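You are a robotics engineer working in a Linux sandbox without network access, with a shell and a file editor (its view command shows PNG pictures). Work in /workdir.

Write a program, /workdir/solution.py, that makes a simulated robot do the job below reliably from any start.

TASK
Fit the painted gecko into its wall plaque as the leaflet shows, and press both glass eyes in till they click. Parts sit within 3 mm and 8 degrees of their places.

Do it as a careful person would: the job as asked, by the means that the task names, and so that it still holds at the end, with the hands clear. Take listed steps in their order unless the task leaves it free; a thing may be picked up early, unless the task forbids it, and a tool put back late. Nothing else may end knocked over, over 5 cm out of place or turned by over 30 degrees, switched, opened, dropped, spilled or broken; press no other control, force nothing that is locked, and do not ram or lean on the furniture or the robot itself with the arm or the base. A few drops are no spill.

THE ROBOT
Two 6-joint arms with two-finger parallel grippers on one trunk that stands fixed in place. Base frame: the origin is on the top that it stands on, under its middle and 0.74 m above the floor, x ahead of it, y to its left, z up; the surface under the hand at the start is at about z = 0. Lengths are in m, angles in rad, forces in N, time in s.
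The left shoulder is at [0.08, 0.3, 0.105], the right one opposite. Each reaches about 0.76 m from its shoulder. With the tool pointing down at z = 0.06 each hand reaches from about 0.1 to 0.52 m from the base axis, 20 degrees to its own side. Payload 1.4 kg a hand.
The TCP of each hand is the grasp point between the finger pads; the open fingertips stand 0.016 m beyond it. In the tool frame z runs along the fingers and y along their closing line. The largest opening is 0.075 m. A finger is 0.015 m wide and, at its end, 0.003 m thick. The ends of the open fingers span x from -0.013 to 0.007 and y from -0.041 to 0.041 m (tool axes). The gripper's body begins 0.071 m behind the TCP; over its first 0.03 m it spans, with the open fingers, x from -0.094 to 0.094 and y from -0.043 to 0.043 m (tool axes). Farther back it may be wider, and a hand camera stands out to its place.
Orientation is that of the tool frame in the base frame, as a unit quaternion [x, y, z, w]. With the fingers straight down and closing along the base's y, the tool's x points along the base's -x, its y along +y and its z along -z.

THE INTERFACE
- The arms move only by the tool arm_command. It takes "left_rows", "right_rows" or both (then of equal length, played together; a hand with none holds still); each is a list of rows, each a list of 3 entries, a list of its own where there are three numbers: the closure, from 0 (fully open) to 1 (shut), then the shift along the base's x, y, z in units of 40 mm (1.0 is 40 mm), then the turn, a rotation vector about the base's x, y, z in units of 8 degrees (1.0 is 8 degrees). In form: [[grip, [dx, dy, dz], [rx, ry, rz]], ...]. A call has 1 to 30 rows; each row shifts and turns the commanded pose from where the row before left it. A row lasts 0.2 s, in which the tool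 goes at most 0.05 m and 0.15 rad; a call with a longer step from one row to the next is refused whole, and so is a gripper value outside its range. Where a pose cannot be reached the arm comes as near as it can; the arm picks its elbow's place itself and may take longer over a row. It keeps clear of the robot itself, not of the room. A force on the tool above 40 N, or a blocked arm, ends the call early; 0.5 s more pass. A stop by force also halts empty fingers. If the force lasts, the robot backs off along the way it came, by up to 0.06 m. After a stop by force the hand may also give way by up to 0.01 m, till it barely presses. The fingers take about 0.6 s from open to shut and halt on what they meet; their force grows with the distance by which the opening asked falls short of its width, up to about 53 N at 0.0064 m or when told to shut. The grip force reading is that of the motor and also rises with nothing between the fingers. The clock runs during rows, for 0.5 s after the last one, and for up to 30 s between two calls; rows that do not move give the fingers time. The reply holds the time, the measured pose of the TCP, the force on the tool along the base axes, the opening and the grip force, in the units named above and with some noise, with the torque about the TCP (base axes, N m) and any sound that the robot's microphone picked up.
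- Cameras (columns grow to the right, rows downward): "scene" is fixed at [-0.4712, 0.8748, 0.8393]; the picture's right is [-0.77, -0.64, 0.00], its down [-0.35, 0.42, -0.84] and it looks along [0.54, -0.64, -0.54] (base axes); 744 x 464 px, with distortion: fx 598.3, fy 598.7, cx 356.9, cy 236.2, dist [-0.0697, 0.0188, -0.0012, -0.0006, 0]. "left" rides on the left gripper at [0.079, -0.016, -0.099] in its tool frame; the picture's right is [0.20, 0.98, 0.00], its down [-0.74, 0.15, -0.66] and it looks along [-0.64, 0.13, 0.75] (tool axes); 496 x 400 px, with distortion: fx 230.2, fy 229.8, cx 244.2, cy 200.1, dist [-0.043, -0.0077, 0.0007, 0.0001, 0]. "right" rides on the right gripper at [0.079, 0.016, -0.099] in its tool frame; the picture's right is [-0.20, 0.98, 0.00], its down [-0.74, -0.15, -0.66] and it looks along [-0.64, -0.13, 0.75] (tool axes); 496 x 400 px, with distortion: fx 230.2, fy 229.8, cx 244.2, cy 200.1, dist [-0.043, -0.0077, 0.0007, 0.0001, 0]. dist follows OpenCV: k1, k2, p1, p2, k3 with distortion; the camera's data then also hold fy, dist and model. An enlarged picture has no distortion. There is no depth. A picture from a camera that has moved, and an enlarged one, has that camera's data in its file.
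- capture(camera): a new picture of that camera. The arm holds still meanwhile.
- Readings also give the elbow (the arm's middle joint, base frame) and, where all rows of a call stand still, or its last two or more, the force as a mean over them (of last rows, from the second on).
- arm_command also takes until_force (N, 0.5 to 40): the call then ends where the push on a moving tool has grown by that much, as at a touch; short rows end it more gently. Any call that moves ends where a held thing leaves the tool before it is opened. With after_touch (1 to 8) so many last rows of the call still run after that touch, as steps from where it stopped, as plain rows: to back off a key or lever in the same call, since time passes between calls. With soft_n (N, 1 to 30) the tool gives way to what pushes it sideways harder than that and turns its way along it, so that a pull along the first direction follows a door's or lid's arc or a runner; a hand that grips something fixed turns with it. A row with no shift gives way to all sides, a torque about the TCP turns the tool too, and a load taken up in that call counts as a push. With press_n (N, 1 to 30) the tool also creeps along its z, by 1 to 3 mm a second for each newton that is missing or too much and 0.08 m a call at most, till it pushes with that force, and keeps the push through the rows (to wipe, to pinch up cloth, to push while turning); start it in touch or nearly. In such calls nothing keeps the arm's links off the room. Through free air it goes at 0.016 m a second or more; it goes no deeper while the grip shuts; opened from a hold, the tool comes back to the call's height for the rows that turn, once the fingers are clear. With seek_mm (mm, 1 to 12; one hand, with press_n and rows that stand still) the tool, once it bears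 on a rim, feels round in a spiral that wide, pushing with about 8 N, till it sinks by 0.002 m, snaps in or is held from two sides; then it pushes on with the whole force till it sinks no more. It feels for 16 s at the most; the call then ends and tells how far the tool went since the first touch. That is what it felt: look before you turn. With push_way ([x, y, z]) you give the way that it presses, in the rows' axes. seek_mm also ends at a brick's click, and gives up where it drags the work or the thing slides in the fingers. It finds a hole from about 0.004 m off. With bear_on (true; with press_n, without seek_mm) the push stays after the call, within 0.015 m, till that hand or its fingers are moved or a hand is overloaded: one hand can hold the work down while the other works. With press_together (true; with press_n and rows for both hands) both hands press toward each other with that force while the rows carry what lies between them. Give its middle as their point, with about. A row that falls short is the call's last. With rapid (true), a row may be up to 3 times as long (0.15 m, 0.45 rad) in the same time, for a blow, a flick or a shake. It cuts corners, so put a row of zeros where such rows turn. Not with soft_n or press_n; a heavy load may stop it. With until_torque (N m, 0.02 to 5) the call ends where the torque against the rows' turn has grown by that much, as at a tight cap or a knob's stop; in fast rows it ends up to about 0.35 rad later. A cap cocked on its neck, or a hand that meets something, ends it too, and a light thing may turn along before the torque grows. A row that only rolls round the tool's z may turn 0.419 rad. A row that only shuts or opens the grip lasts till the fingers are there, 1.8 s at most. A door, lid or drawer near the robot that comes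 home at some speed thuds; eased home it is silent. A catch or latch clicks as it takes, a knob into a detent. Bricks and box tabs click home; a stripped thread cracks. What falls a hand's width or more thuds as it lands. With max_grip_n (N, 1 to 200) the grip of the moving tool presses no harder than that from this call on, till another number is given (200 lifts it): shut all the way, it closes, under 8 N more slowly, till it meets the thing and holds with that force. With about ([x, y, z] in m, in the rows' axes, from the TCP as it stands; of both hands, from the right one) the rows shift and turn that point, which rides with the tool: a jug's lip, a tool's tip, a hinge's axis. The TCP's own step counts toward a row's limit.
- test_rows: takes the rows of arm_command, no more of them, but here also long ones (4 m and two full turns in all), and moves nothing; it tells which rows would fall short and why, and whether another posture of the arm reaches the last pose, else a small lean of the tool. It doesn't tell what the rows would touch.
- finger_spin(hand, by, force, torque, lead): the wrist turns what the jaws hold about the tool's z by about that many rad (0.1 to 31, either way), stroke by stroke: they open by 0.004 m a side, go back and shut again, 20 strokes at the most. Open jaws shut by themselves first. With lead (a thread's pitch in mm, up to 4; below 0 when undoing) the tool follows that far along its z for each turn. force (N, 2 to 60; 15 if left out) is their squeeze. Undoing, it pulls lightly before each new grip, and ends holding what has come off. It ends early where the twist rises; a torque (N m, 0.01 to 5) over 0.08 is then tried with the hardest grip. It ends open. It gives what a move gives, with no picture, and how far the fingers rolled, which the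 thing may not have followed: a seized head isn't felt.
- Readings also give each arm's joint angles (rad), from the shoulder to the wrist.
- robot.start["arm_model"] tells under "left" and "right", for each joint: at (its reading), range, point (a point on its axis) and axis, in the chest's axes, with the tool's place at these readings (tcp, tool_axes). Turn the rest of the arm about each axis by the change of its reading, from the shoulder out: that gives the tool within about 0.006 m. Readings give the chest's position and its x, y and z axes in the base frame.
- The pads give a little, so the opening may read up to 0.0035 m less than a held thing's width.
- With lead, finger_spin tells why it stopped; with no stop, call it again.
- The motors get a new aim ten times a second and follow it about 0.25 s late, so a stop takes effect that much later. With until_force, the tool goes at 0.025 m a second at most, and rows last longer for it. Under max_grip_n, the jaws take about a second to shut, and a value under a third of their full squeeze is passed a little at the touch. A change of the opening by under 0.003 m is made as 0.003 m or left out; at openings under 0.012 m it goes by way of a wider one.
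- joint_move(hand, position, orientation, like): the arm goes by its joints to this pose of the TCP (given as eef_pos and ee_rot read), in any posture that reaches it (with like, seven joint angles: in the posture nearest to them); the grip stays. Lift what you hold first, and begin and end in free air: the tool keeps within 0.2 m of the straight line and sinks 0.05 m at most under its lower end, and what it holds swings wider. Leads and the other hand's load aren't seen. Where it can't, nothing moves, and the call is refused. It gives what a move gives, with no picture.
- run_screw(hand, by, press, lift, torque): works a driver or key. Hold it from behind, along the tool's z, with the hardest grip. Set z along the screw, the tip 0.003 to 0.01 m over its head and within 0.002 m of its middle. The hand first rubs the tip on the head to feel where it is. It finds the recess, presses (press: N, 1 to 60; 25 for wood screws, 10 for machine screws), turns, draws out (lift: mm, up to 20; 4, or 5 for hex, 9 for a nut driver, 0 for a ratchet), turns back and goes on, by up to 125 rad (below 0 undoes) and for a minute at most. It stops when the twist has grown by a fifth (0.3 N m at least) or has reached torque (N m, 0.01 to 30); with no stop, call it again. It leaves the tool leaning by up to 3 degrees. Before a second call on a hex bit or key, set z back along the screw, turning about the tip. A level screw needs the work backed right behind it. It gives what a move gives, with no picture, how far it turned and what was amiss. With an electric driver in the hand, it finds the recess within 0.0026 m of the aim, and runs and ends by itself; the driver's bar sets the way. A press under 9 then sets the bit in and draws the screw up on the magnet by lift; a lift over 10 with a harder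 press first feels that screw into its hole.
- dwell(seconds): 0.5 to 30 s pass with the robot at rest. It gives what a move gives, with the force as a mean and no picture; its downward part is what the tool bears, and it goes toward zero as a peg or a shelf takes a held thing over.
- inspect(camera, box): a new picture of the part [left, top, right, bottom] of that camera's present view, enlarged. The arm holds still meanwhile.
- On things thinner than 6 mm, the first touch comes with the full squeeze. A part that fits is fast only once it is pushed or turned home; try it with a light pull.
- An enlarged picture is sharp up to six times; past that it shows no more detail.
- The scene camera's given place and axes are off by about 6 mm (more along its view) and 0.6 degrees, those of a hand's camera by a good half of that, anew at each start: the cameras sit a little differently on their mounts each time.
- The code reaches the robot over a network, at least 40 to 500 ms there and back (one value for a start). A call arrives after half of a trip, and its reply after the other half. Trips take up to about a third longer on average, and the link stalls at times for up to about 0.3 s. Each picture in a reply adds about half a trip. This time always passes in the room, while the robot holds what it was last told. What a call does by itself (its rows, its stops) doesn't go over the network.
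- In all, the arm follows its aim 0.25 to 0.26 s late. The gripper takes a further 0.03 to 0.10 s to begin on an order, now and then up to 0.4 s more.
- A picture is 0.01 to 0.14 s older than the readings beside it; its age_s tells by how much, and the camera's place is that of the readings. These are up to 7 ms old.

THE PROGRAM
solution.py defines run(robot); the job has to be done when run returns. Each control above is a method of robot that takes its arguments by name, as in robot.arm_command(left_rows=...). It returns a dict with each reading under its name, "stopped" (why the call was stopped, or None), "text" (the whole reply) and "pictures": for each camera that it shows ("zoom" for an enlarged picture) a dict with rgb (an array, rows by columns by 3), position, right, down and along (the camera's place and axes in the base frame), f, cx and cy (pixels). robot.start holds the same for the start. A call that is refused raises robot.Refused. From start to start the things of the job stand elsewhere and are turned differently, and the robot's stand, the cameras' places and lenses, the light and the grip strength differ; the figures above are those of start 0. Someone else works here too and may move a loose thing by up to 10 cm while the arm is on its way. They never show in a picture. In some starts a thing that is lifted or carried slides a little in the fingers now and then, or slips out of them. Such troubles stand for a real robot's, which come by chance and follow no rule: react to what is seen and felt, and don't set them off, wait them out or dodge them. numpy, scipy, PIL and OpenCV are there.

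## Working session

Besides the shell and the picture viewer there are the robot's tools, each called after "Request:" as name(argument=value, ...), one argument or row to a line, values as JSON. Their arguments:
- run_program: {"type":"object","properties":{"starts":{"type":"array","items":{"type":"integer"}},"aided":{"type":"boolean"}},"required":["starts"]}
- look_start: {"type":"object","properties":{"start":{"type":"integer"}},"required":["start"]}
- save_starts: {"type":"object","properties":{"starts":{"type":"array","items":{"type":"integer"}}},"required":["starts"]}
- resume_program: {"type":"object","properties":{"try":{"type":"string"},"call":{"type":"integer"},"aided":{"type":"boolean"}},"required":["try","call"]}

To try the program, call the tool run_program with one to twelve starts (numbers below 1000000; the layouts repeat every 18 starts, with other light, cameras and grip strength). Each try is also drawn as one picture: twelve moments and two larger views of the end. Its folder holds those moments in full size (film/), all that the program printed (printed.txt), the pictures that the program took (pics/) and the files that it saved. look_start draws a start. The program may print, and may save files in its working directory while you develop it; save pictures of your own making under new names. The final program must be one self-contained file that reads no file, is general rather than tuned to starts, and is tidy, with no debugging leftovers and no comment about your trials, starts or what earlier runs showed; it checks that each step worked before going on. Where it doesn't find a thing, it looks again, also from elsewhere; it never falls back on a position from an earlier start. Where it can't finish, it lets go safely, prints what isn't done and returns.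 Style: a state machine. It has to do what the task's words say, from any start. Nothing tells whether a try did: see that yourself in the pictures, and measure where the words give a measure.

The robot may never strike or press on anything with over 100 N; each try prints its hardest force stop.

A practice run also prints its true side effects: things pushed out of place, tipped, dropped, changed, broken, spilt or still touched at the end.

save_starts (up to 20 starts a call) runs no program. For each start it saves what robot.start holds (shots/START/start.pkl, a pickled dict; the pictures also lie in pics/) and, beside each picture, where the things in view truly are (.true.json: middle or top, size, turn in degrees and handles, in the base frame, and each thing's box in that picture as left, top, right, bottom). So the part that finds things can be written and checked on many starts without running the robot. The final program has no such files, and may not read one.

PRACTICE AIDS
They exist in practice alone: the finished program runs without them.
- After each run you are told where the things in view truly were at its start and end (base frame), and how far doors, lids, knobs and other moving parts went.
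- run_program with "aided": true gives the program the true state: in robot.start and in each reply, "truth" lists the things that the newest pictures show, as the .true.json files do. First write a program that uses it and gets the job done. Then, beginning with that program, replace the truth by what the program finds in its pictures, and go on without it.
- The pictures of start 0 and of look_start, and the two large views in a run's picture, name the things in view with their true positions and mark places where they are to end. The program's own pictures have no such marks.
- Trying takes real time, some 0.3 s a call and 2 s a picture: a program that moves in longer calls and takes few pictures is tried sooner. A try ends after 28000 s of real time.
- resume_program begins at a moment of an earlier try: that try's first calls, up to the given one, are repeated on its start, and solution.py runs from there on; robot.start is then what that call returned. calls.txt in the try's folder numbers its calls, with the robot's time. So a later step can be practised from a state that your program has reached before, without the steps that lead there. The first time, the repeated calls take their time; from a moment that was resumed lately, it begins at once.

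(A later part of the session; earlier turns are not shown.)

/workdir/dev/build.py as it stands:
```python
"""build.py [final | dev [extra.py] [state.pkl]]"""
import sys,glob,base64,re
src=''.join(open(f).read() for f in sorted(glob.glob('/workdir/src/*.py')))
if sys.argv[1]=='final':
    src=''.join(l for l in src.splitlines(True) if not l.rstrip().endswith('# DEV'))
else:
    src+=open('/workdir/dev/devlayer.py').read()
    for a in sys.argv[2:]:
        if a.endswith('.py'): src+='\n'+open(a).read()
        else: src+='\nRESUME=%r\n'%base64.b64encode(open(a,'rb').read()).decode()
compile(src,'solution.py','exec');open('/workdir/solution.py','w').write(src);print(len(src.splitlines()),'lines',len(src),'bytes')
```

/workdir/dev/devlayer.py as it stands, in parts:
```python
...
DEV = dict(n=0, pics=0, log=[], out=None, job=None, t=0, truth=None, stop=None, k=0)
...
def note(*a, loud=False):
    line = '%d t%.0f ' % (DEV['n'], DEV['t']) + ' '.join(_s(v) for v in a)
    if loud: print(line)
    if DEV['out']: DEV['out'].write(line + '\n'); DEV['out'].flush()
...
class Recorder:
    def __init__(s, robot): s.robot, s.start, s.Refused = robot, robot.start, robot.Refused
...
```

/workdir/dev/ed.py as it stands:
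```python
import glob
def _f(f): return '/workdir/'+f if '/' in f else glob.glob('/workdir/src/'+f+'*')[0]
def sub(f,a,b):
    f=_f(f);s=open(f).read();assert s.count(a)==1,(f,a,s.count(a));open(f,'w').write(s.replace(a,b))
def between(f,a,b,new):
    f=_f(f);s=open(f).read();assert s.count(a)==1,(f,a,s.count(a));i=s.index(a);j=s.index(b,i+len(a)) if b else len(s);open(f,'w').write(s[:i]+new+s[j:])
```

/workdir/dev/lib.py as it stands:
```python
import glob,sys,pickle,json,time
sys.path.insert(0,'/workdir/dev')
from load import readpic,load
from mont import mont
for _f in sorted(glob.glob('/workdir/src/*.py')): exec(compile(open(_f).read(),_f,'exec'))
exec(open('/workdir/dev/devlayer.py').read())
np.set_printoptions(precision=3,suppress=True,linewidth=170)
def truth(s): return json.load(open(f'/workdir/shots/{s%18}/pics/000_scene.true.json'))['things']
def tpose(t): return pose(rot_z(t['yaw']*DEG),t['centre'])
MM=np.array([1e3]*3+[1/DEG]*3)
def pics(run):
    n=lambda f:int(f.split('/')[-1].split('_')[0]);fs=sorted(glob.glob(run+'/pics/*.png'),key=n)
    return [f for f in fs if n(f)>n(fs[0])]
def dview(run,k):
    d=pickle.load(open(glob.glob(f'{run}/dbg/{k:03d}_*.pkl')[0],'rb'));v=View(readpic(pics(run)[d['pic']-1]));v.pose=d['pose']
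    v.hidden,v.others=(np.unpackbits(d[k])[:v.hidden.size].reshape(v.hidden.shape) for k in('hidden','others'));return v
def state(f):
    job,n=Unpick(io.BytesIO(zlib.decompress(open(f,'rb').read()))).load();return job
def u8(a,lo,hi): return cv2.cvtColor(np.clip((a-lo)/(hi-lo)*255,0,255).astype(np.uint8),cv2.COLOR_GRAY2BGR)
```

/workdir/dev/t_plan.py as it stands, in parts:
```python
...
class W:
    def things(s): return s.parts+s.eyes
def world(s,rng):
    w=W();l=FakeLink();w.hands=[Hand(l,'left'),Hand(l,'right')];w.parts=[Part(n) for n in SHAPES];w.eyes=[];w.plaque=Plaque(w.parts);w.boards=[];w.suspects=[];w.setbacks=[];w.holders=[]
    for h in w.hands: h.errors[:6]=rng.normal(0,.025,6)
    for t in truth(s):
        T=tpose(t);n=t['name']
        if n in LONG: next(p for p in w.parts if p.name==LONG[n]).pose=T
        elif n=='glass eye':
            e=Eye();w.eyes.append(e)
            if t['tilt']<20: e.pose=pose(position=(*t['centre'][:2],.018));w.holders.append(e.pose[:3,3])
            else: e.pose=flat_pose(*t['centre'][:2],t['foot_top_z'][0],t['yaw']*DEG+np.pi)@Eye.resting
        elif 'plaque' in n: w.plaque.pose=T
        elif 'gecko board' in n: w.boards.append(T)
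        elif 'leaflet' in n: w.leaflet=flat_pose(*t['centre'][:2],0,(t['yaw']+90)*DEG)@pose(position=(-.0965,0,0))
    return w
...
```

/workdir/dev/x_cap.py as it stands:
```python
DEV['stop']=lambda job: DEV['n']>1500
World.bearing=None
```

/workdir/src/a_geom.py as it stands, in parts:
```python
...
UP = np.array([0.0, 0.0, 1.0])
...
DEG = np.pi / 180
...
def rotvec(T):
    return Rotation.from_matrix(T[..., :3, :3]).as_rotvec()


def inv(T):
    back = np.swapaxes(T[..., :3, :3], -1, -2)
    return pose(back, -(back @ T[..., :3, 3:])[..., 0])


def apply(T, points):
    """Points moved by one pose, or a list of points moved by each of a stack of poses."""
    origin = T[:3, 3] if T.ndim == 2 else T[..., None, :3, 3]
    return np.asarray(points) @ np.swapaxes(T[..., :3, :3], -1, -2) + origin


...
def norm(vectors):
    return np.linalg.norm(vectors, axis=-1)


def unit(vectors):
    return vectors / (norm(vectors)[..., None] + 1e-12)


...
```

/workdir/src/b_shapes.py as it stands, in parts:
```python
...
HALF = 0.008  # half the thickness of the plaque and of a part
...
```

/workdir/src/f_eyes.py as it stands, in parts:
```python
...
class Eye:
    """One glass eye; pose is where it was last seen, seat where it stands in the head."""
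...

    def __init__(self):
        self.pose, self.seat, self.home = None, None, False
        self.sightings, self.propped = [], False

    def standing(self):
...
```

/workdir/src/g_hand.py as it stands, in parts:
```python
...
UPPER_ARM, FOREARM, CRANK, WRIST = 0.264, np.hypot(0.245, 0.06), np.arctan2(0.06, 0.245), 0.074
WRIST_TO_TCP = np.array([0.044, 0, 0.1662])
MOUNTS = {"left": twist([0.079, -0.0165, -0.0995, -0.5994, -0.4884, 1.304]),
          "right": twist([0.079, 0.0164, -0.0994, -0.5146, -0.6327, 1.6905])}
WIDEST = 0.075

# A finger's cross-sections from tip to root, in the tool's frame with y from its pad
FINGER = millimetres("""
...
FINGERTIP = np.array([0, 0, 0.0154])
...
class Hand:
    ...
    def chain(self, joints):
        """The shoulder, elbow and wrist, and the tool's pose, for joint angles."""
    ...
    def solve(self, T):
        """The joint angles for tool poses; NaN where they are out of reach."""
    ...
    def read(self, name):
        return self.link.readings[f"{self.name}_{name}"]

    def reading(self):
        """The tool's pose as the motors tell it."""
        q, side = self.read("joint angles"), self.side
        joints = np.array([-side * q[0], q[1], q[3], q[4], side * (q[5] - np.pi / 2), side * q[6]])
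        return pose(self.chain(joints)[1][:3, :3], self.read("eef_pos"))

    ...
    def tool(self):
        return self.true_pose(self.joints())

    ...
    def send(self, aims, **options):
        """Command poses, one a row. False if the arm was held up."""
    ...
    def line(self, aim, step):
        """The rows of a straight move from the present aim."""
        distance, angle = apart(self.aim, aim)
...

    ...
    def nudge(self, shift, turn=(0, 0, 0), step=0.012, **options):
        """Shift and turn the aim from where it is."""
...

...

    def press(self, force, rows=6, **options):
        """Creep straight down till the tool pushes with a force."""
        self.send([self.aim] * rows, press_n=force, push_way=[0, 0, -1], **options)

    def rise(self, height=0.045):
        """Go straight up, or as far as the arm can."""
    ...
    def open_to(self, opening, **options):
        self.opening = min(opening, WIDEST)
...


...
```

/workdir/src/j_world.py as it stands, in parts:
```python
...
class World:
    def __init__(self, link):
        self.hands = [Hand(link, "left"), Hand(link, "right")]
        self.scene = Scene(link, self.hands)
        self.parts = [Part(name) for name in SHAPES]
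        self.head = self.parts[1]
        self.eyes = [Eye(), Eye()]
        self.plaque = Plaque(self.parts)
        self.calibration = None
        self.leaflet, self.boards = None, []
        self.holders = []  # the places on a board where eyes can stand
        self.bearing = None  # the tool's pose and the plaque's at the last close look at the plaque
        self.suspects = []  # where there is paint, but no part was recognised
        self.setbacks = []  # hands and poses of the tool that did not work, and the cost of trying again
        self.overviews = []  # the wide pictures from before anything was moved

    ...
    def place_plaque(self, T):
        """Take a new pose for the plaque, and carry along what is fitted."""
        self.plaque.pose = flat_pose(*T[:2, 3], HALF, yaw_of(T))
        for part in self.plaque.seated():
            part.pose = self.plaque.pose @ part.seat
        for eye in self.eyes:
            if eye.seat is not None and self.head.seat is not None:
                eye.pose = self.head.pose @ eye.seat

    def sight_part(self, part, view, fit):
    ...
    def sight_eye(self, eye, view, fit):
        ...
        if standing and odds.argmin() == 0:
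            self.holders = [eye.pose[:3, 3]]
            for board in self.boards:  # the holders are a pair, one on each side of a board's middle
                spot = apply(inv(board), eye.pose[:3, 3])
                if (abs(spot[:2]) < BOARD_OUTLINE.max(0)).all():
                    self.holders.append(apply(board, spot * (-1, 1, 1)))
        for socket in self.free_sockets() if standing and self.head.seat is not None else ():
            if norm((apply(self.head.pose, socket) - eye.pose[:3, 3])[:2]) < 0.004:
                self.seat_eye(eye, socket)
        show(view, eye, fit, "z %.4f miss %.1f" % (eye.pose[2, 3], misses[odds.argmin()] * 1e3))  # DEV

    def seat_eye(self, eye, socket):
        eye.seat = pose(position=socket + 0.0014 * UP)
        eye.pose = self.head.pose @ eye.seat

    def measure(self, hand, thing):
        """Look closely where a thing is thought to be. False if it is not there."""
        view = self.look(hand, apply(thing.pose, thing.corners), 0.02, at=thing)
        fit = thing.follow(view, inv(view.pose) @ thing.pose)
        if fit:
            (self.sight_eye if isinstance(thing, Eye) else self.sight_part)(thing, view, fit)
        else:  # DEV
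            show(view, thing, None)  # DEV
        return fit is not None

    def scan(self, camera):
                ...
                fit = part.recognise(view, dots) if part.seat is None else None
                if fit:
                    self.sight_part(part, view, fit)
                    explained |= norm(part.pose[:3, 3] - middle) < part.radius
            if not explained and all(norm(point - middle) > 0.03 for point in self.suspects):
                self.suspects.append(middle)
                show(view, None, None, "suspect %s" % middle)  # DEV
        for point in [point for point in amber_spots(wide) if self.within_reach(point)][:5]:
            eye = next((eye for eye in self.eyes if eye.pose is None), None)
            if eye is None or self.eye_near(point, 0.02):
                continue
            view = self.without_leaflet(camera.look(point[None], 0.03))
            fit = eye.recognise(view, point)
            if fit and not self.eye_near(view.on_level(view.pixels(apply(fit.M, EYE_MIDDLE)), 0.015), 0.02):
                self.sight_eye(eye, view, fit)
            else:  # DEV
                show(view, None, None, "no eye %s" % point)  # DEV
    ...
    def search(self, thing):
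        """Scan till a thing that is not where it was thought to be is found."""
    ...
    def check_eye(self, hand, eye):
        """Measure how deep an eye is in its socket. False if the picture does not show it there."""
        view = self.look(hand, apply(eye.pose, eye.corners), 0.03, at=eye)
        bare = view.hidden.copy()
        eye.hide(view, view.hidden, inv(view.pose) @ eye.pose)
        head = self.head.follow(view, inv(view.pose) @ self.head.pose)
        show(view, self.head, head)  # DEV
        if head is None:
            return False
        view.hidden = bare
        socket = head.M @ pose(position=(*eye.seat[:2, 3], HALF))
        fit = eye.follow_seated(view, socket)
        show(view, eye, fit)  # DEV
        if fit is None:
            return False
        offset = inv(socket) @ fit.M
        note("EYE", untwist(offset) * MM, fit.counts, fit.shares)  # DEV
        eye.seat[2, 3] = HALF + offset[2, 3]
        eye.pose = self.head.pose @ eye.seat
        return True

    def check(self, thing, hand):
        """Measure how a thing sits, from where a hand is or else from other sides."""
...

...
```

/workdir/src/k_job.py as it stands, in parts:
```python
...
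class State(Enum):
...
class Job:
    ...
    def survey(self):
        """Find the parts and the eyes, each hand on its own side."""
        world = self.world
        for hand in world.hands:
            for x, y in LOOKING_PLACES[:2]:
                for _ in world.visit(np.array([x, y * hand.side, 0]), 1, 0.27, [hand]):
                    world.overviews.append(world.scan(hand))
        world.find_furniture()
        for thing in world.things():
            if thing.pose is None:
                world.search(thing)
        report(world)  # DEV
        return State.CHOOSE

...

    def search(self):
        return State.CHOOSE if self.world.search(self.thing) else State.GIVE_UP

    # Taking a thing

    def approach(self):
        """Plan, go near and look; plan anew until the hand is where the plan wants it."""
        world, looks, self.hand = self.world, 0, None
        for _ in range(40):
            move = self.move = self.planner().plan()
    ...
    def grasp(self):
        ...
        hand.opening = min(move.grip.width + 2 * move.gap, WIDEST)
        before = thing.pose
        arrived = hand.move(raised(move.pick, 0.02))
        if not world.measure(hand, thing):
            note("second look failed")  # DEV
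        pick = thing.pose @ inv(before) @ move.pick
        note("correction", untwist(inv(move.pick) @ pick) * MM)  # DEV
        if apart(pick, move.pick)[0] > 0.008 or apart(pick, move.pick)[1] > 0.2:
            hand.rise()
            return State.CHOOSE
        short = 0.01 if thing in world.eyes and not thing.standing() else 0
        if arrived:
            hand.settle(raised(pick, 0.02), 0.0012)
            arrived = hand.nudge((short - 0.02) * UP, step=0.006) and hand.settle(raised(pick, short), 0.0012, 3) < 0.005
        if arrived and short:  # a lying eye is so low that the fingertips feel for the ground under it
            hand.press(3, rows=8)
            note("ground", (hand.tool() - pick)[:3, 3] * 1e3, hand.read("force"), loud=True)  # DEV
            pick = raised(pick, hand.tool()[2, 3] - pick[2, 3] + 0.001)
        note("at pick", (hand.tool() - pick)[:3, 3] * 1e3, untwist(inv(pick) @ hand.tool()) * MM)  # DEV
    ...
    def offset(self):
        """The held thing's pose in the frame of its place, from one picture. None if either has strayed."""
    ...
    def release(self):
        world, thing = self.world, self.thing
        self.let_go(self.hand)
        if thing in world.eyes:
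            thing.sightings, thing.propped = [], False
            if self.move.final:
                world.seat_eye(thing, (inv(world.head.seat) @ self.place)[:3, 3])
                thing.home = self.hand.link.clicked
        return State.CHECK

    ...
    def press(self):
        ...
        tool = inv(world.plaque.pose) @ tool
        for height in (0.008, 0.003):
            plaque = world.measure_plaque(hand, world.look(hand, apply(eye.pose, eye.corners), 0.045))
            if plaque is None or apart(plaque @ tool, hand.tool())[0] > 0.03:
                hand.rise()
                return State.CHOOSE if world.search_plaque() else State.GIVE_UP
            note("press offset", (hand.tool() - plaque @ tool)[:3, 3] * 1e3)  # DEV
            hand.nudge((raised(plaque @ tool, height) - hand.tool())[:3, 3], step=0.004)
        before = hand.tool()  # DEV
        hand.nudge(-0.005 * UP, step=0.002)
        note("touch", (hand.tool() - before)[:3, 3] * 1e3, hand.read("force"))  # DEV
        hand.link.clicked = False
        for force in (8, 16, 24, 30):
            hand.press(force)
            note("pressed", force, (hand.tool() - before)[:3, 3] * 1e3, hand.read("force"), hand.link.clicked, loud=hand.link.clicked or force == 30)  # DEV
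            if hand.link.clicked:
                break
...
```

```bash
cd /workdir; cat > dev/e1.py <<'E'
from ed import *
sub('f_eyes','''    def __init__(self):
        self.pose, self.seat, self.home = None, None, False
        self.sightings, self.propped = [], False
''','''    def __init__(self, head):
        self.head, self.pose = head, None
        self.sightings, self.propped = [], False

    @property
    def pose(self):
        if self.seat is None:
            return self.loose_pose
        return None if self.head.pose is None else self.head.pose @ self.seat

    @pose.setter
    def pose(self, T):
        self.loose_pose, self.seat, self.home = T, None, False

    def sit_in(self, socket):
        self.seat = pose(position=socket + 0.0014 * UP)
''')
sub('j_world','[Eye(), Eye()]','[Eye(self.head), Eye(self.head)]')
sub('j_world','''        for eye in self.eyes:
            if eye.seat is not None and self.head.seat is not None:
                eye.pose = self.head.pose @ eye.seat
''','')
between('j_world','''    def seat_eye(self''','''    def measure(self''','')
sub('j_world','self.seat_eye(eye, socket)','eye.sit_in(socket)')
sub('j_world','''        eye.seat[2, 3] = HALF + offset[2, 3]
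        eye.pose = self.head.pose @ eye.seat
''','''        eye.seat[2, 3] = HALF + offset[2, 3]
''')
sub('j_world','eye = next((eye for eye in self.eyes if eye.pose is None), None)','eye = next((eye for eye in self.eyes if eye.pose is None and eye.seat is None), None)')
sub('k_job','world.seat_eye(thing, (inv(world.head.seat) @ self.place)[:3, 3])','thing.sit_in((inv(world.head.seat) @ self.place)[:3, 3])')
sub('h_room','''        for thing in world.things():
            if thing is not without and thing.pose is not None:
''','''        for thing in world.things():
            rides_along = without is world.head and thing in world.eyes and thing.seat is not None
            if thing is not without and thing.pose is not None and not rides_along:
''')
sub('k_job','''    def search(self):
        return State.CHOOSE''','''    def search(self):
        """Look for the thing; if it is an eye that was in the head, make sure of the head first."""
        world = self.world
        if self.thing in world.eyes and self.thing.seat is not None:
            if not world.check(world.head, self.hand):
                self.thing = world.head
            elif world.head.seat is None:
                return State.CHOOSE
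        return State.CHOOSE''')
sub('k_job','if self.world.search(self.thing) else State.GIVE_UP','if world.search(self.thing) else State.GIVE_UP')
sub('g_hand','''WRIST_TO_TCP = ''','''STIFFNESS = np.array([80, 80, 80, 10, 10, 10])  # N m/rad
WRIST_TO_TCP = ''')
sub('g_hand','''    def press(self, force''','''    def bent(self, aim, force):
        """The aim at which the soft joints, staying where another has them, exert a force."""
        joints = self.solve(aim)
        tips = apply(self.chain(joints + 1e-5 * np.eye(6))[1], FINGERTIP[None])[:, 0]
        return self.chain(joints + (tips - apply(aim, FINGERTIP)) / 1e-5 @ force / STIFFNESS)[1]

    def push_home(self, way):
        """Push ever harder along a way till something snaps. Stop if the fingertips slide or sink."""
        touch, demand, force, start = self.aim, np.zeros(3), np.zeros(3), None
        for level in PUSHES:
            demand += level * way - force
            aim = self.bent(touch, demand)
            if not self.send(self.line(aim, 0.004) + [aim] * 3):
                break
            force = (level * way - np.array(self.read("mean force"))) / 2
            tip = apply(self.tool(), FINGERTIP)
            start = tip if start is None else start
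            note("pushed", level, demand, "F", self.read("mean force"), "tip", (tip - start) * 1e3, "turn", rotvec(self.reading() @ inv(touch)) / DEG, self.link.clicked, loud=True)  # DEV
            if self.link.clicked or norm(tip - start) > 0.003:
                break
        self.send(self.line(touch, 0.008))

    def press(self, force''')
sub('g_hand','WIDEST = 0.075\n','WIDEST = 0.075\nPUSHES = (5, 9, 13, 17, 21, 25, 29, 33)  # N\n')
between('k_job','''        before = hand.tool()  # DEV''','''        hand.rise()
        hand.open_to(WIDEST)
        if not hand.link.clicked''','''        hand.nudge(-0.004 * UP, step=0.002)
        hand.link.clicked = False
        hand.push_home(0.1 * unit((world.head.pose - eye.pose)[:3, 3] * (1, 1, 0)) - UP)
''')
E
python3 dev/e1.py; sed -i 's/e=Eye();/e=Eye(w.parts[1]);/; s/w.boards=\[\];w.suspects/w.head=w.parts[1];w.boards=[];w.suspects/' dev/t_plan.py
cat >> dev/devlayer.py <<'E'
def _eye_state(self, d):
    if 'pose' in d: d['loose_pose'] = d.pop('pose')
    self.__dict__.update(d)
Eye.__setstate__ = _eye_state
def migrate(job):
    for e in job.world.eyes: e.head = job.world.head
    job.world.__dict__.setdefault('bearing', None)
    return job
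E
sed -i 's/        DEV\[.job.\] = job/        DEV["job"] = migrate(job)/' dev/devlayer.py; sed -i 's/\.load();return job$/.load();return migrate(job)/' dev/lib.py
echo "DEV['stop']=lambda job: DEV['n']>1500" > dev/x_cap.py;  echo "DEV['stop']=lambda job: job.state is State.VERIFY or DEV['n']>560" > dev/x_v.py
python3 dev/build.py dev dev/x_v.py runs/017_start4/state/0521_PRESS.pkl; grep -c . runs/017_start4/calls.txt; head -3 runs/017_start4/calls.txt | cut -c1-200; sed -n 80,83p runs/017_start4/calls.txt | cut -c1-100
```

```text
2516 lines 344109 bytes
707
1 0.3 s capture
2 0.8 s inspect
3 4.7 s arm_command
80 101.4 s inspect
81 102.3 s inspect
82 103.2 s inspect
83 104.1 s inspect
```

```bash
cd /workdir; ls; ls src dev runs | head -120; wc -l src/*.py solution.py
```

```text
bak
dev
pics
runs
shots
solution.py
src
start0
v
dev:
G.pkl
an1.pkl
an1.py
an2.py
an3.py
an4.py
an5.py
an6.py
an7.py
an8.py
an9.py
ba.pkl
base0.py
build.py
crop.py
devlayer.py
e1.py
ed.py
exp1.py
exp2.py
exp3.py
exp4.py
fing1.py
fing2.py
gen_model.py
grasps.py
kin0.py
lay.py
lib.py
load.py
mk1.py
mk2.py
mk3.py
mk4.py
mk5.py
mk6.py
model.pkl
mont.py
q.py
recess.pkl
self.pkl
t.py
t_cover.py
t_eye.py
t_eye2.py
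t_eyemodel.py
t_held.py
t_mount.py
t_names.py
t_parts.py
t_plan.py
t_table.py
views.pkl
x_cap.py
x_eyes.py
x_seek.py
x_self.py
x_stop.py
x_tap.py
x_v.py

runs:
002_start1
003_start8
004_start13
004_start2
005_start12
005_start4
006_start13
007_start1
007_start6
008_start1
008_start4
009_start1
010_start1
010_start6
011_start1
011_start6
012_start1
012_start2
013_start1
014_start1
015_start1
016_start0
016_start3
016_start4
016_start5
017_start4

src:
a_geom.py
b_shapes.py
c_view.py
d_parts.py
e_table.py
f_eyes.py
g_hand.py
h_room.py
i_plan.py
j_world.py
k_job.py
   171 src/a_geom.py
   132 src/b_shapes.py
   184 src/c_view.py
   167 src/d_parts.py
   152 src/e_table.py
   147 src/f_eyes.py
   396 src/g_hand.py
   107 src/h_room.py
   205 src/i_plan.py
   320 src/j_world.py
   435 src/k_job.py
  2516 solution.py
  4932 total
```

```bash
cd /workdir; cat src/g_hand.py
```

```text
# --------------------------------------------------------------------------------------
# A hand: its arm's geometry, its camera and its moves
# --------------------------------------------------------------------------------------

# The joints: base yaw, shoulder, elbow, wrist pitch, wrist yaw, roll
JOINT_LOW = np.array([-2.4, -1.53, 0.04, -1.535, -1.53, -2.059])
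JOINT_HIGH = np.array([2.4, 2.05, 3.05, 1.535, 1.53, 2.059])
SHOULDER = (0.02, 0.105)  # out from the base's axis, and up
UPPER_ARM, FOREARM, CRANK, WRIST = 0.264, np.hypot(0.245, 0.06), np.arctan2(0.06, 0.245), 0.074
STIFFNESS = np.array([80, 80, 80, 10, 10, 10])  # N m/rad
WRIST_TO_TCP = np.array([0.044, 0, 0.1662])
MOUNTS = {"left": twist([0.079, -0.0165, -0.0995, -0.5994, -0.4884, 1.304]),
          "right": twist([0.079, 0.0164, -0.0994, -0.5146, -0.6327, 1.6905])}
WIDEST = 0.075
PUSHES = (5, 9, 13, 17, 21, 25, 29, 33)  # N

# A finger's cross-sections from tip to root, in the tool's frame with y from its pad
FINGER = millimetres("""
    7,0,16 7,2.8,16 -6.6,2.8,14.8 -6.6,0,14.8
    7,0,-10.7 7,7.6,-10.7 -23,4,-10.7 -23,0,-10.7
    7,0,-58 7,28,-58 -55,24,-58 -55,0,-58""").reshape(3, 4, 3)
FINGERTIP = np.array([0, 0, 0.0154])
HOUSING = np.r_[grid(np.linspace(-0.094, 0.01, 6), np.linspace(-0.043, 0.043, 5), (-0.073, -0.1)),
                grid((0.066, 0.092), (-0.03, 0, 0.03), (-0.087, -0.112)),
                at_height(0.055 * circle(12) - (0.044, 0), -0.14),
                at_height(0.06 * circle(12) - (0.044, 0), -0.2)]


def fingers_at(points, opening):
    """A finger's points for both fingers at an opening."""
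    return [(points + (0, opening / 2, 0)) * (1, side, 1) for side in (1, -1)]


def finger_points(opening):
    tip, knee, root = FINGER
    sections = [tip + share * (knee - tip) for share in (0, 0.15, 0.3, 0.6)]
    sections += [knee + share * (root - knee) for share in (0, 0.3, 0.6, 1)]
    rows = [np.linspace(section[:2], section[:1:-1], 5) for section in sections]
    return np.vstack(fingers_at(np.reshape(rows, (-1, 3)), opening))


class Link:
    """The robot, with its latest readings."""

    def __init__(self, robot):
        self.robot, self.readings = robot, robot.start
        self.clicked = False  # whether something has been heard to snap home

    def act(self, **arguments):
        """Make a move. False if it is refused."""
        try:
            self.readings = self.robot.arm_command(**arguments)
        except self.robot.Refused as refusal:  # DEV
            note("REFUSED", refusal, loud=True)  # DEV
            return False  # DEV
        except self.robot.Refused:
            return False
        self.clicked |= bool(re.search(r"heard:.*(snap|click)", self.readings["text"]))
        return True

    def allows(self, rows):
        try:
            return "fall short" not in self.robot.test_rows(**rows)["text"]
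        except self.robot.Refused:
            return False

    def picture(self, camera, box=None):
        if box is None:
            return View(self.robot.capture(camera=camera)["pictures"][camera])
        return View(self.robot.inspect(camera=camera, box=box)["pictures"]["zoom"])

    def close_up(self, camera, lens, points, margin):
        """An enlarged picture round points in the camera's frame, or None if they are outside."""
        pixels = lens.pixels(points)
        if not (points[:, 2] > 0.02).all() or not ((pixels > 0) & (pixels < lens.size)).all(1).any():
            return None
        low, high = pixels.min(0), pixels.max(0)
        span = high - low + 2 * margin * lens.focal[0] / points[:, 2].mean()
        half = lens.size / 2 * np.clip((span / lens.size).max(), 1 / 6, 0.9)
        middle = np.clip((low + high) / 2, half, lens.size - half)
        return self.picture(camera, [int(value) for value in np.r_[middle - half, middle + half]])


class Scene:
    """The fixed camera."""

    accuracy = 0.006

    def __init__(self, link, hands):
        self.link, self.hands = link, hands
        self.lens = View(link.readings["pictures"]["scene"])
        self.pose = self.lens.pose

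    def locate(self, view):
        view.pose = self.pose

    def look(self, points=None, margin=0.02):
        """A picture with the arms masked; enlarged round points in the base frame, if given."""
        back = inv(self.pose)
        view = None if points is None else self.link.close_up("scene", self.lens, apply(back, points), margin)
        view = view or self.link.picture("scene")
        view.camera = self
        self.locate(view)
        for hand in self.hands:
            joints, tool = hand.chain(hand.joints())
            for ends in itertools.pairwise([hand.base] + joints):
                view.fill_hull(view.hidden, apply(back, np.vstack([end + 0.035 * CUBE for end in ends])))
            view.fill_hull(view.hidden, apply(back @ tool, np.r_[HOUSING, finger_points(WIDEST)]))
        return view


class Hand:
    """Poses here are true ones: the readings with the errors found in the joints taken out."""

    accuracy = 0.0012

    def __init__(self, link, name):
        self.link, self.name = link, name
        self.side = 1 if name == "left" else -1
        self.base = np.array([0.06, 0.3 * self.side, 0])
        self.parking = pose(rot_z(1.3 * self.side) @ rot_y(-0.3) @ DOWN, (0.14, 0.62 * self.side, 0.15))
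        self.lens = View(link.readings["pictures"][name])
        self.mount = MOUNTS[name]
        self.errors = np.zeros(18)  # of the six joints, then of the tool's pose and the base's
        self.aim = self.reading()
        self.adrift = False  # whether a stop or a press has left the aim in doubt
        self.opening = WIDEST
        self.held, self.hold = None, None  # a thing, and its pose in the tool's frame

    # Geometry

    def chain(self, joints):
        """The shoulder, elbow and wrist, and the tool's pose, for joint angles."""
        yaw, shoulder, elbow, pitch, wrist_yaw, roll = np.moveaxis(joints, -1, 0)
        swivel, pitch = rot_z(yaw), shoulder + elbow + pitch - np.pi
        points = [self.base + swivel @ (SHOULDER[0], 0, SHOULDER[1])]
        for length, angle in ((UPPER_ARM, shoulder), (FOREARM, shoulder + elbow - CRANK), (-WRIST, pitch)):
            points.append(points[-1] + swivel @ rot_y(angle) @ (length * UP))
        axes = swivel @ rot_y(pitch) @ rot_x(wrist_yaw) @ rot_z(roll) @ DOWN
        return points, pose(axes, points[-1] + axes @ WRIST_TO_TCP)

    def solve(self, T):
        """The joint angles for tool poses; NaN where they are out of reach."""
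        x, y, z = np.moveaxis(apply(T, -WRIST_TO_TCP[None])[..., 0, :] - self.base, -1, 0)
        yaw = np.arctan2(y, x)
        axes = rot_z(-yaw) @ T[..., :3, :3] @ DOWN
        pitch = np.arctan2(axes[..., 0, 2], axes[..., 2, 2])
        out = np.hypot(x, y) - SHOULDER[0] + WRIST * np.sin(pitch)
        up = z - SHOULDER[1] + WRIST * np.cos(pitch)
        cosine = (out ** 2 + up ** 2 - UPPER_ARM ** 2 - FOREARM ** 2) / (2 * UPPER_ARM * FOREARM)
        bend = np.arccos(np.where(abs(cosine) <= 1, cosine, np.nan))
        shoulder = np.arctan2(out, up) - np.arctan2(FOREARM * np.sin(bend), UPPER_ARM + FOREARM * cosine)
        return np.stack([yaw, shoulder, bend + CRANK, pitch + np.pi - shoulder - bend - CRANK,
                         -np.arcsin(np.clip(axes[..., 1, 2], -1, 1)),
                         np.arctan2(axes[..., 1, 0], axes[..., 1, 1])], -1)

    def footing(self, errors):
        return pose(position=self.base) @ twist(errors[12:]) @ pose(position=-self.base)

    def true_pose(self, joints, errors=None):
        errors = self.errors if errors is None else errors
        return self.footing(errors) @ self.chain(joints + errors[:6])[1] @ twist(errors[6:12])

    def joints_for(self, T):
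        return self.solve(inv(self.footing(self.errors)) @ T @ inv(twist(self.errors[6:12]))) - self.errors[:6]

    def leeway(self, T):
        """How far the joints stay from their limits and from a stretched arm at poses."""
        joints = self.joints_for(T)
        room = np.minimum(joints - JOINT_LOW, JOINT_HIGH - joints).min(-1)
        return np.nan_to_num(np.minimum(room, (joints[..., 2] - CRANK - 0.2) / 2), nan=-1)

    # Readings

    def read(self, name):
        return self.link.readings[f"{self.name}_{name}"]

    def reading(self):
        """The tool's pose as the motors tell it."""
        q, side = self.read("joint angles"), self.side
        joints = np.array([-side * q[0], q[1], q[3], q[4], side * (q[5] - np.pi / 2), side * q[6]])
        return pose(self.chain(joints)[1][:3, :3], self.read("eef_pos"))

    def joints(self):
        return self.solve(self.reading())

    def tool(self):
        return self.true_pose(self.joints())

    def width(self):
        return self.read("width")

    def empty(self):
        return self.width() < 0.004

    def load(self):
        return apply(self.hold, self.held.corners) if self.held else np.zeros((0, 3))

    # The camera

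    def locate(self, view):
        view.pose = self.true_pose(view.joints) @ self.mount

    def look(self, points=None, margin=0.02):
        """A picture with the gripper masked; enlarged round points in the base frame, if given."""
        back = inv(self.tool() @ self.mount)
        view = None if points is None else self.link.close_up(self.name, self.lens, apply(back, points), margin)
        view = view or self.link.picture(self.name)
        view.camera, view.joints = self, self.joints()
        self.locate(view)
        tool = inv(self.mount)
        for finger in fingers_at(FINGER, self.width()):
            for piece in (finger[:2], finger[1:]):
                view.fill_hull(view.hidden, apply(tool, piece.reshape(-1, 3)))
        view.fill_hull(view.hidden, apply(tool, grid((-0.09, 0.012), (-0.062, 0.062), (-0.06, -0.11))))
        size = 2 * int(0.006 * view.focal[0] + 0.5) + 1
        view.hidden = cv2.dilate(view.hidden, np.ones((size, size), np.uint8))
        return view

    def find_mount(self):
        """Measure where the camera sits from the outlines of the open fingers."""
        outline = millimetres("-19,0,-6 -6.6,0,14.8 7,0,16 7,2.8,16 6.8,7.6,-10.7 6.7,12,-21")
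        inward = np.array([(0, 1, 0), (0, 1, 0), (0, 0, -1), (0, -1, 0), (0, -1, 0)])
        shares = np.linspace(0.1, 0.9, 10)[:, None, None]
        points = np.vstack(fingers_at((outline[:-1] + shares * np.diff(outline, axis=0)).reshape(-1, 3), WIDEST))
        tangents, normals = (np.vstack(fingers_at(np.tile(vectors, (10, 1)), 0))
                             for vectors in (unit(np.diff(outline, axis=0)), inward))
        guess = inv(MOUNTS[self.name])
        view = self.link.close_up(self.name, self.lens, apply(guess, points), 0.012)
        dark = -np.clip(blur(view.rgb.max(2), 0.6), 50, 170)
        edges = Edges(points, tangents, normals, dark, 20, 1.0)
        poses = np.vstack([slid_poses(raised(guess, depth), 0.014, 0.001, axes=np.eye(3))
                           for depth in np.arange(-0.021, 0.022, 0.003)])
        probes = np.r_[points + 0.001 * normals, points - 0.003 * normals]
        start = poses[score_poses(view, blur(dark, 3), poses, probes, np.repeat([1, -1], len(points))).argmax()]
        fit = fit_edges(view, lambda M: [edges], start, (0.004, 0.003, 0.002, 0.001, 0.001), guess,
                        (0.005, 0.005, 0.008) + (0.002,) * 3)
        if fit.share > 0.7:
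            self.mount = inv(fit.M)
        return fit.share > 0.7

    # Moves

    def rows(self, aims):
        """The rows that lead through poses as the motors read them."""
        closure = float(np.clip(1 - self.opening / WIDEST, 0, 1))
        return {f"{self.name}_rows": [[closure, ((aim - last)[:3, 3] / 0.04).tolist(),
                                       (rotvec(aim @ inv(last)) / (8 * DEG)).tolist()]
                                      for last, aim in itertools.pairwise([self.aim, *aims])]}

    def send(self, aims, **options):
        """Command poses, one a row. False if the arm was held up."""
        for first in range(0, len(aims), 30):
            if not self.link.act(**self.rows(aims[first:first + 30]), **options):
                return False
            reply, self.aim = self.link.readings, aims[first:first + 30][-1]
            held_up = reply["stopped"] or "out of reach" in reply["text"]
            if held_up or "press_n" in options:
                self.aim, self.adrift = self.reading(), True
            if held_up:
                note("held up", self.name, reply["stopped"], reply["text"][:150].replace("\n", " | "))  # DEV
                return False
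        return True

    def line(self, aim, step):
        """The rows of a straight move from the present aim."""
        distance, angle = apart(self.aim, aim)
        shares = np.linspace(0, 1, int(max(distance / step, angle / min(8 * step, 0.12))) + 2)[1:]
        turn, shift = rotvec(aim @ inv(self.aim)), (aim - self.aim)[:3, 3]
        return [pose(rot(share * turn) @ self.aim[:3, :3], self.aim[:3, 3] + share * shift) for share in shares]

    def aim_for(self, T):
        return self.chain(self.joints_for(T))[1]

    def move(self, T, step=0.012, **options):
        """Go straight to a pose."""
        aim = self.aim_for(T)
        return np.isfinite(aim).all() and self.send(self.line(aim, step) + [aim], **options)

    def nudge(self, shift, turn=(0, 0, 0), step=0.012, **options):
        """Shift and turn the aim from where it is."""
        aim = pose(rot(turn) @ self.aim[:3, :3], self.aim[:3, 3] + shift)
        return self.send(self.line(aim, step) + [aim], **options)

    def settle(self, T, tolerance=0.001, tries=5):
        """Work off the joints' lag at a pose; give the distance that is left."""
        for attempt in range(tries + 1):
            tool = self.tool()
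            error = T[:3, 3] - tool[:3, 3]
            lag = norm((self.aim - self.reading())[:3, 3])
            if norm(error) < tolerance or attempt == tries or lag > 0.009:
                return norm(error)
            self.nudge(0.8 * error, 0.5 * rotvec(T @ inv(tool)))

    def tap(self, shift, turn, aside=0):
        """Lift and come down on a corrected aim. A slight rocking frees joints that stick."""
        aim = pose(rot(turn) @ self.aim[:3, :3], self.aim[:3, 3] + shift)
        outward = unit((aim[:3, 3] - self.base) * (1, 1, 0))
        rocking = rot(2 * DEG * outward + DEG * np.cross(UP, outward))
        lifted = pose(rocking @ aim[:3, :3], aim[:3, 3] + 0.011 * UP + aside)
        return self.send(self.line(lifted, 0.04) + [lifted, raised(aim, 0.007), raised(aim, 0.004), aim])

    def wiggle(self, radius):
        """Take the aim once round a level circle and back to where it is."""
        return self.send([shifted(self.aim, spot) for spot in at_height(radius * circle(6), 0)] + [self.aim] * 2)

    def bent(self, aim, force):
        """The aim at which the soft joints, staying where another has them, exert a force."""
        joints = self.solve(aim)
        tips = apply(self.chain(joints + 1e-5 * np.eye(6))[1], FINGERTIP[None])[:, 0]
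        return self.chain(joints + (tips - apply(aim, FINGERTIP)) / 1e-5 @ force / STIFFNESS)[1]

    def push_home(self, way):
        """Push ever harder along a way till something snaps. Stop if the fingertips slide or sink."""
        touch, demand, force, start = self.aim, np.zeros(3), np.zeros(3), None
        for level in PUSHES:
            demand += level * way - force
            aim = self.bent(touch, demand)
            if not self.send(self.line(aim, 0.004) + [aim] * 3):
                break
            force = (level * way - np.array(self.read("mean force"))) / 2
            tip = apply(self.tool(), FINGERTIP)
            start = tip if start is None else start
            note("pushed", level, demand, "F", self.read("mean force"), "tip", (tip - start) * 1e3, "turn", rotvec(self.reading() @ inv(touch)) / DEG, self.link.clicked, loud=True)  # DEV
            if self.link.clicked or norm(tip - start) > 0.003:
                break
        self.send(self.line(touch, 0.008))

    def press(self, force, rows=6, **options):
        """Creep straight down till the tool pushes with a force."""
        self.send([self.aim] * rows, press_n=force, push_way=[0, 0, -1], **options)

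    def rise(self, height=0.045):
        """Go straight up, or as far as the arm can."""
        for share in (1, 0.7, 0.4):
            if self.leeway(raised(self.tool(), share * height)) > 0.01:
                self.nudge(share * height * UP)
                break
        if self.adrift:
            self.aim, self.adrift = self.reading(), False

    def may_sweep(self, corners):
        """Whether the robot finds its own body clear of a way through a list of joint angles."""
        legs = [np.linspace(start, end, 30 // len(corners) + 1)[1:]
                for start, end in itertools.pairwise([self.solve(self.aim)] + list(corners))]
        return np.isfinite(legs).all() and self.link.allows(self.rows(self.chain(np.vstack(legs))[1]))

    def sweep(self, corners):
        """Move the joints evenly through a list of joint angles, resting at each."""
        aims = []
        for start, end in itertools.pairwise([self.solve(self.aim)] + list(corners)):
            path = self.chain(np.linspace(start, end, 400))[1]
            moved = norm(np.diff(path[:, :3, 3], axis=0)) / 0.035
            turned = norm(rotvec(path[1:] @ inv(path[:-1]))) / 0.135
            rows = np.cumsum(np.maximum(moved, turned))
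            marks = np.linspace(0, rows[-1], int(rows[-1]) + 2)[1:-1]
            aims += list(path[np.searchsorted(rows, marks)]) + [path[-1]] * 2
        return self.send(aims)

    def open_to(self, opening, **options):
        self.opening = min(opening, WIDEST)
        self.send([self.aim] * 2, **options)


class Calibration:
    """Finds the arms' errors from how the hands see the unmoved plaque and parts that lie flat."""

    spread = np.tile(np.repeat([0.04, 0.003, 0.008, 0.003, 0.015], [6, 3, 3, 3, 3]), 2)
    plaque_weights = 1 / np.repeat([0.0005, 0.003], 3)
    part_weights = np.array([0, 0, 1 / 0.0008, 1 / 0.012, 1 / 0.012, 0])

    def __init__(self, hands, plaque):
        self.hands, self.plaque = hands, plaque
        self.sightings = {hand: [] for hand in hands}

    def add(self, view, M, flat=None):
        """Take in a sighting of the plaque, or of a part that must have a flat pose."""
        self.sightings[view.camera].append((view.joints, M, pose() if flat is None else flat, flat is None))
        start = np.r_[self.plaque[:2, 3], yaw_of(self.plaque), self.hands[0].errors, self.hands[1].errors]
        x = least_squares(self.misfit, start, x_scale=0.01, loss="soft_l1", f_scale=2, max_nfev=20).x
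        note("calibrate before", self.misfit(start)[36:].std(), "after", self.misfit(x)[36:].std())  # DEV
        self.plaque = flat_pose(x[0], x[1], HALF, x[2])
        self.hands[0].errors, self.hands[1].errors = x[3:].reshape(2, -1)
        view.camera.locate(view)

    def misfit(self, x):
        misfits = [x[3:] / self.spread]
        for hand, errors in zip(self.hands, x[3:].reshape(2, -1)):
            if self.sightings[hand]:
                joints, M, known, is_plaque = map(np.array, zip(*self.sightings[hand]))
                known[is_plaque] = flat_pose(x[0], x[1], HALF, x[2])
                off = untwist(inv(known) @ hand.true_pose(joints, errors) @ hand.mount @ M)
                misfits.append((off * np.where(is_plaque[:, None], self.plaque_weights, self.part_weights)).ravel())
        return np.concatenate(misfits)
```

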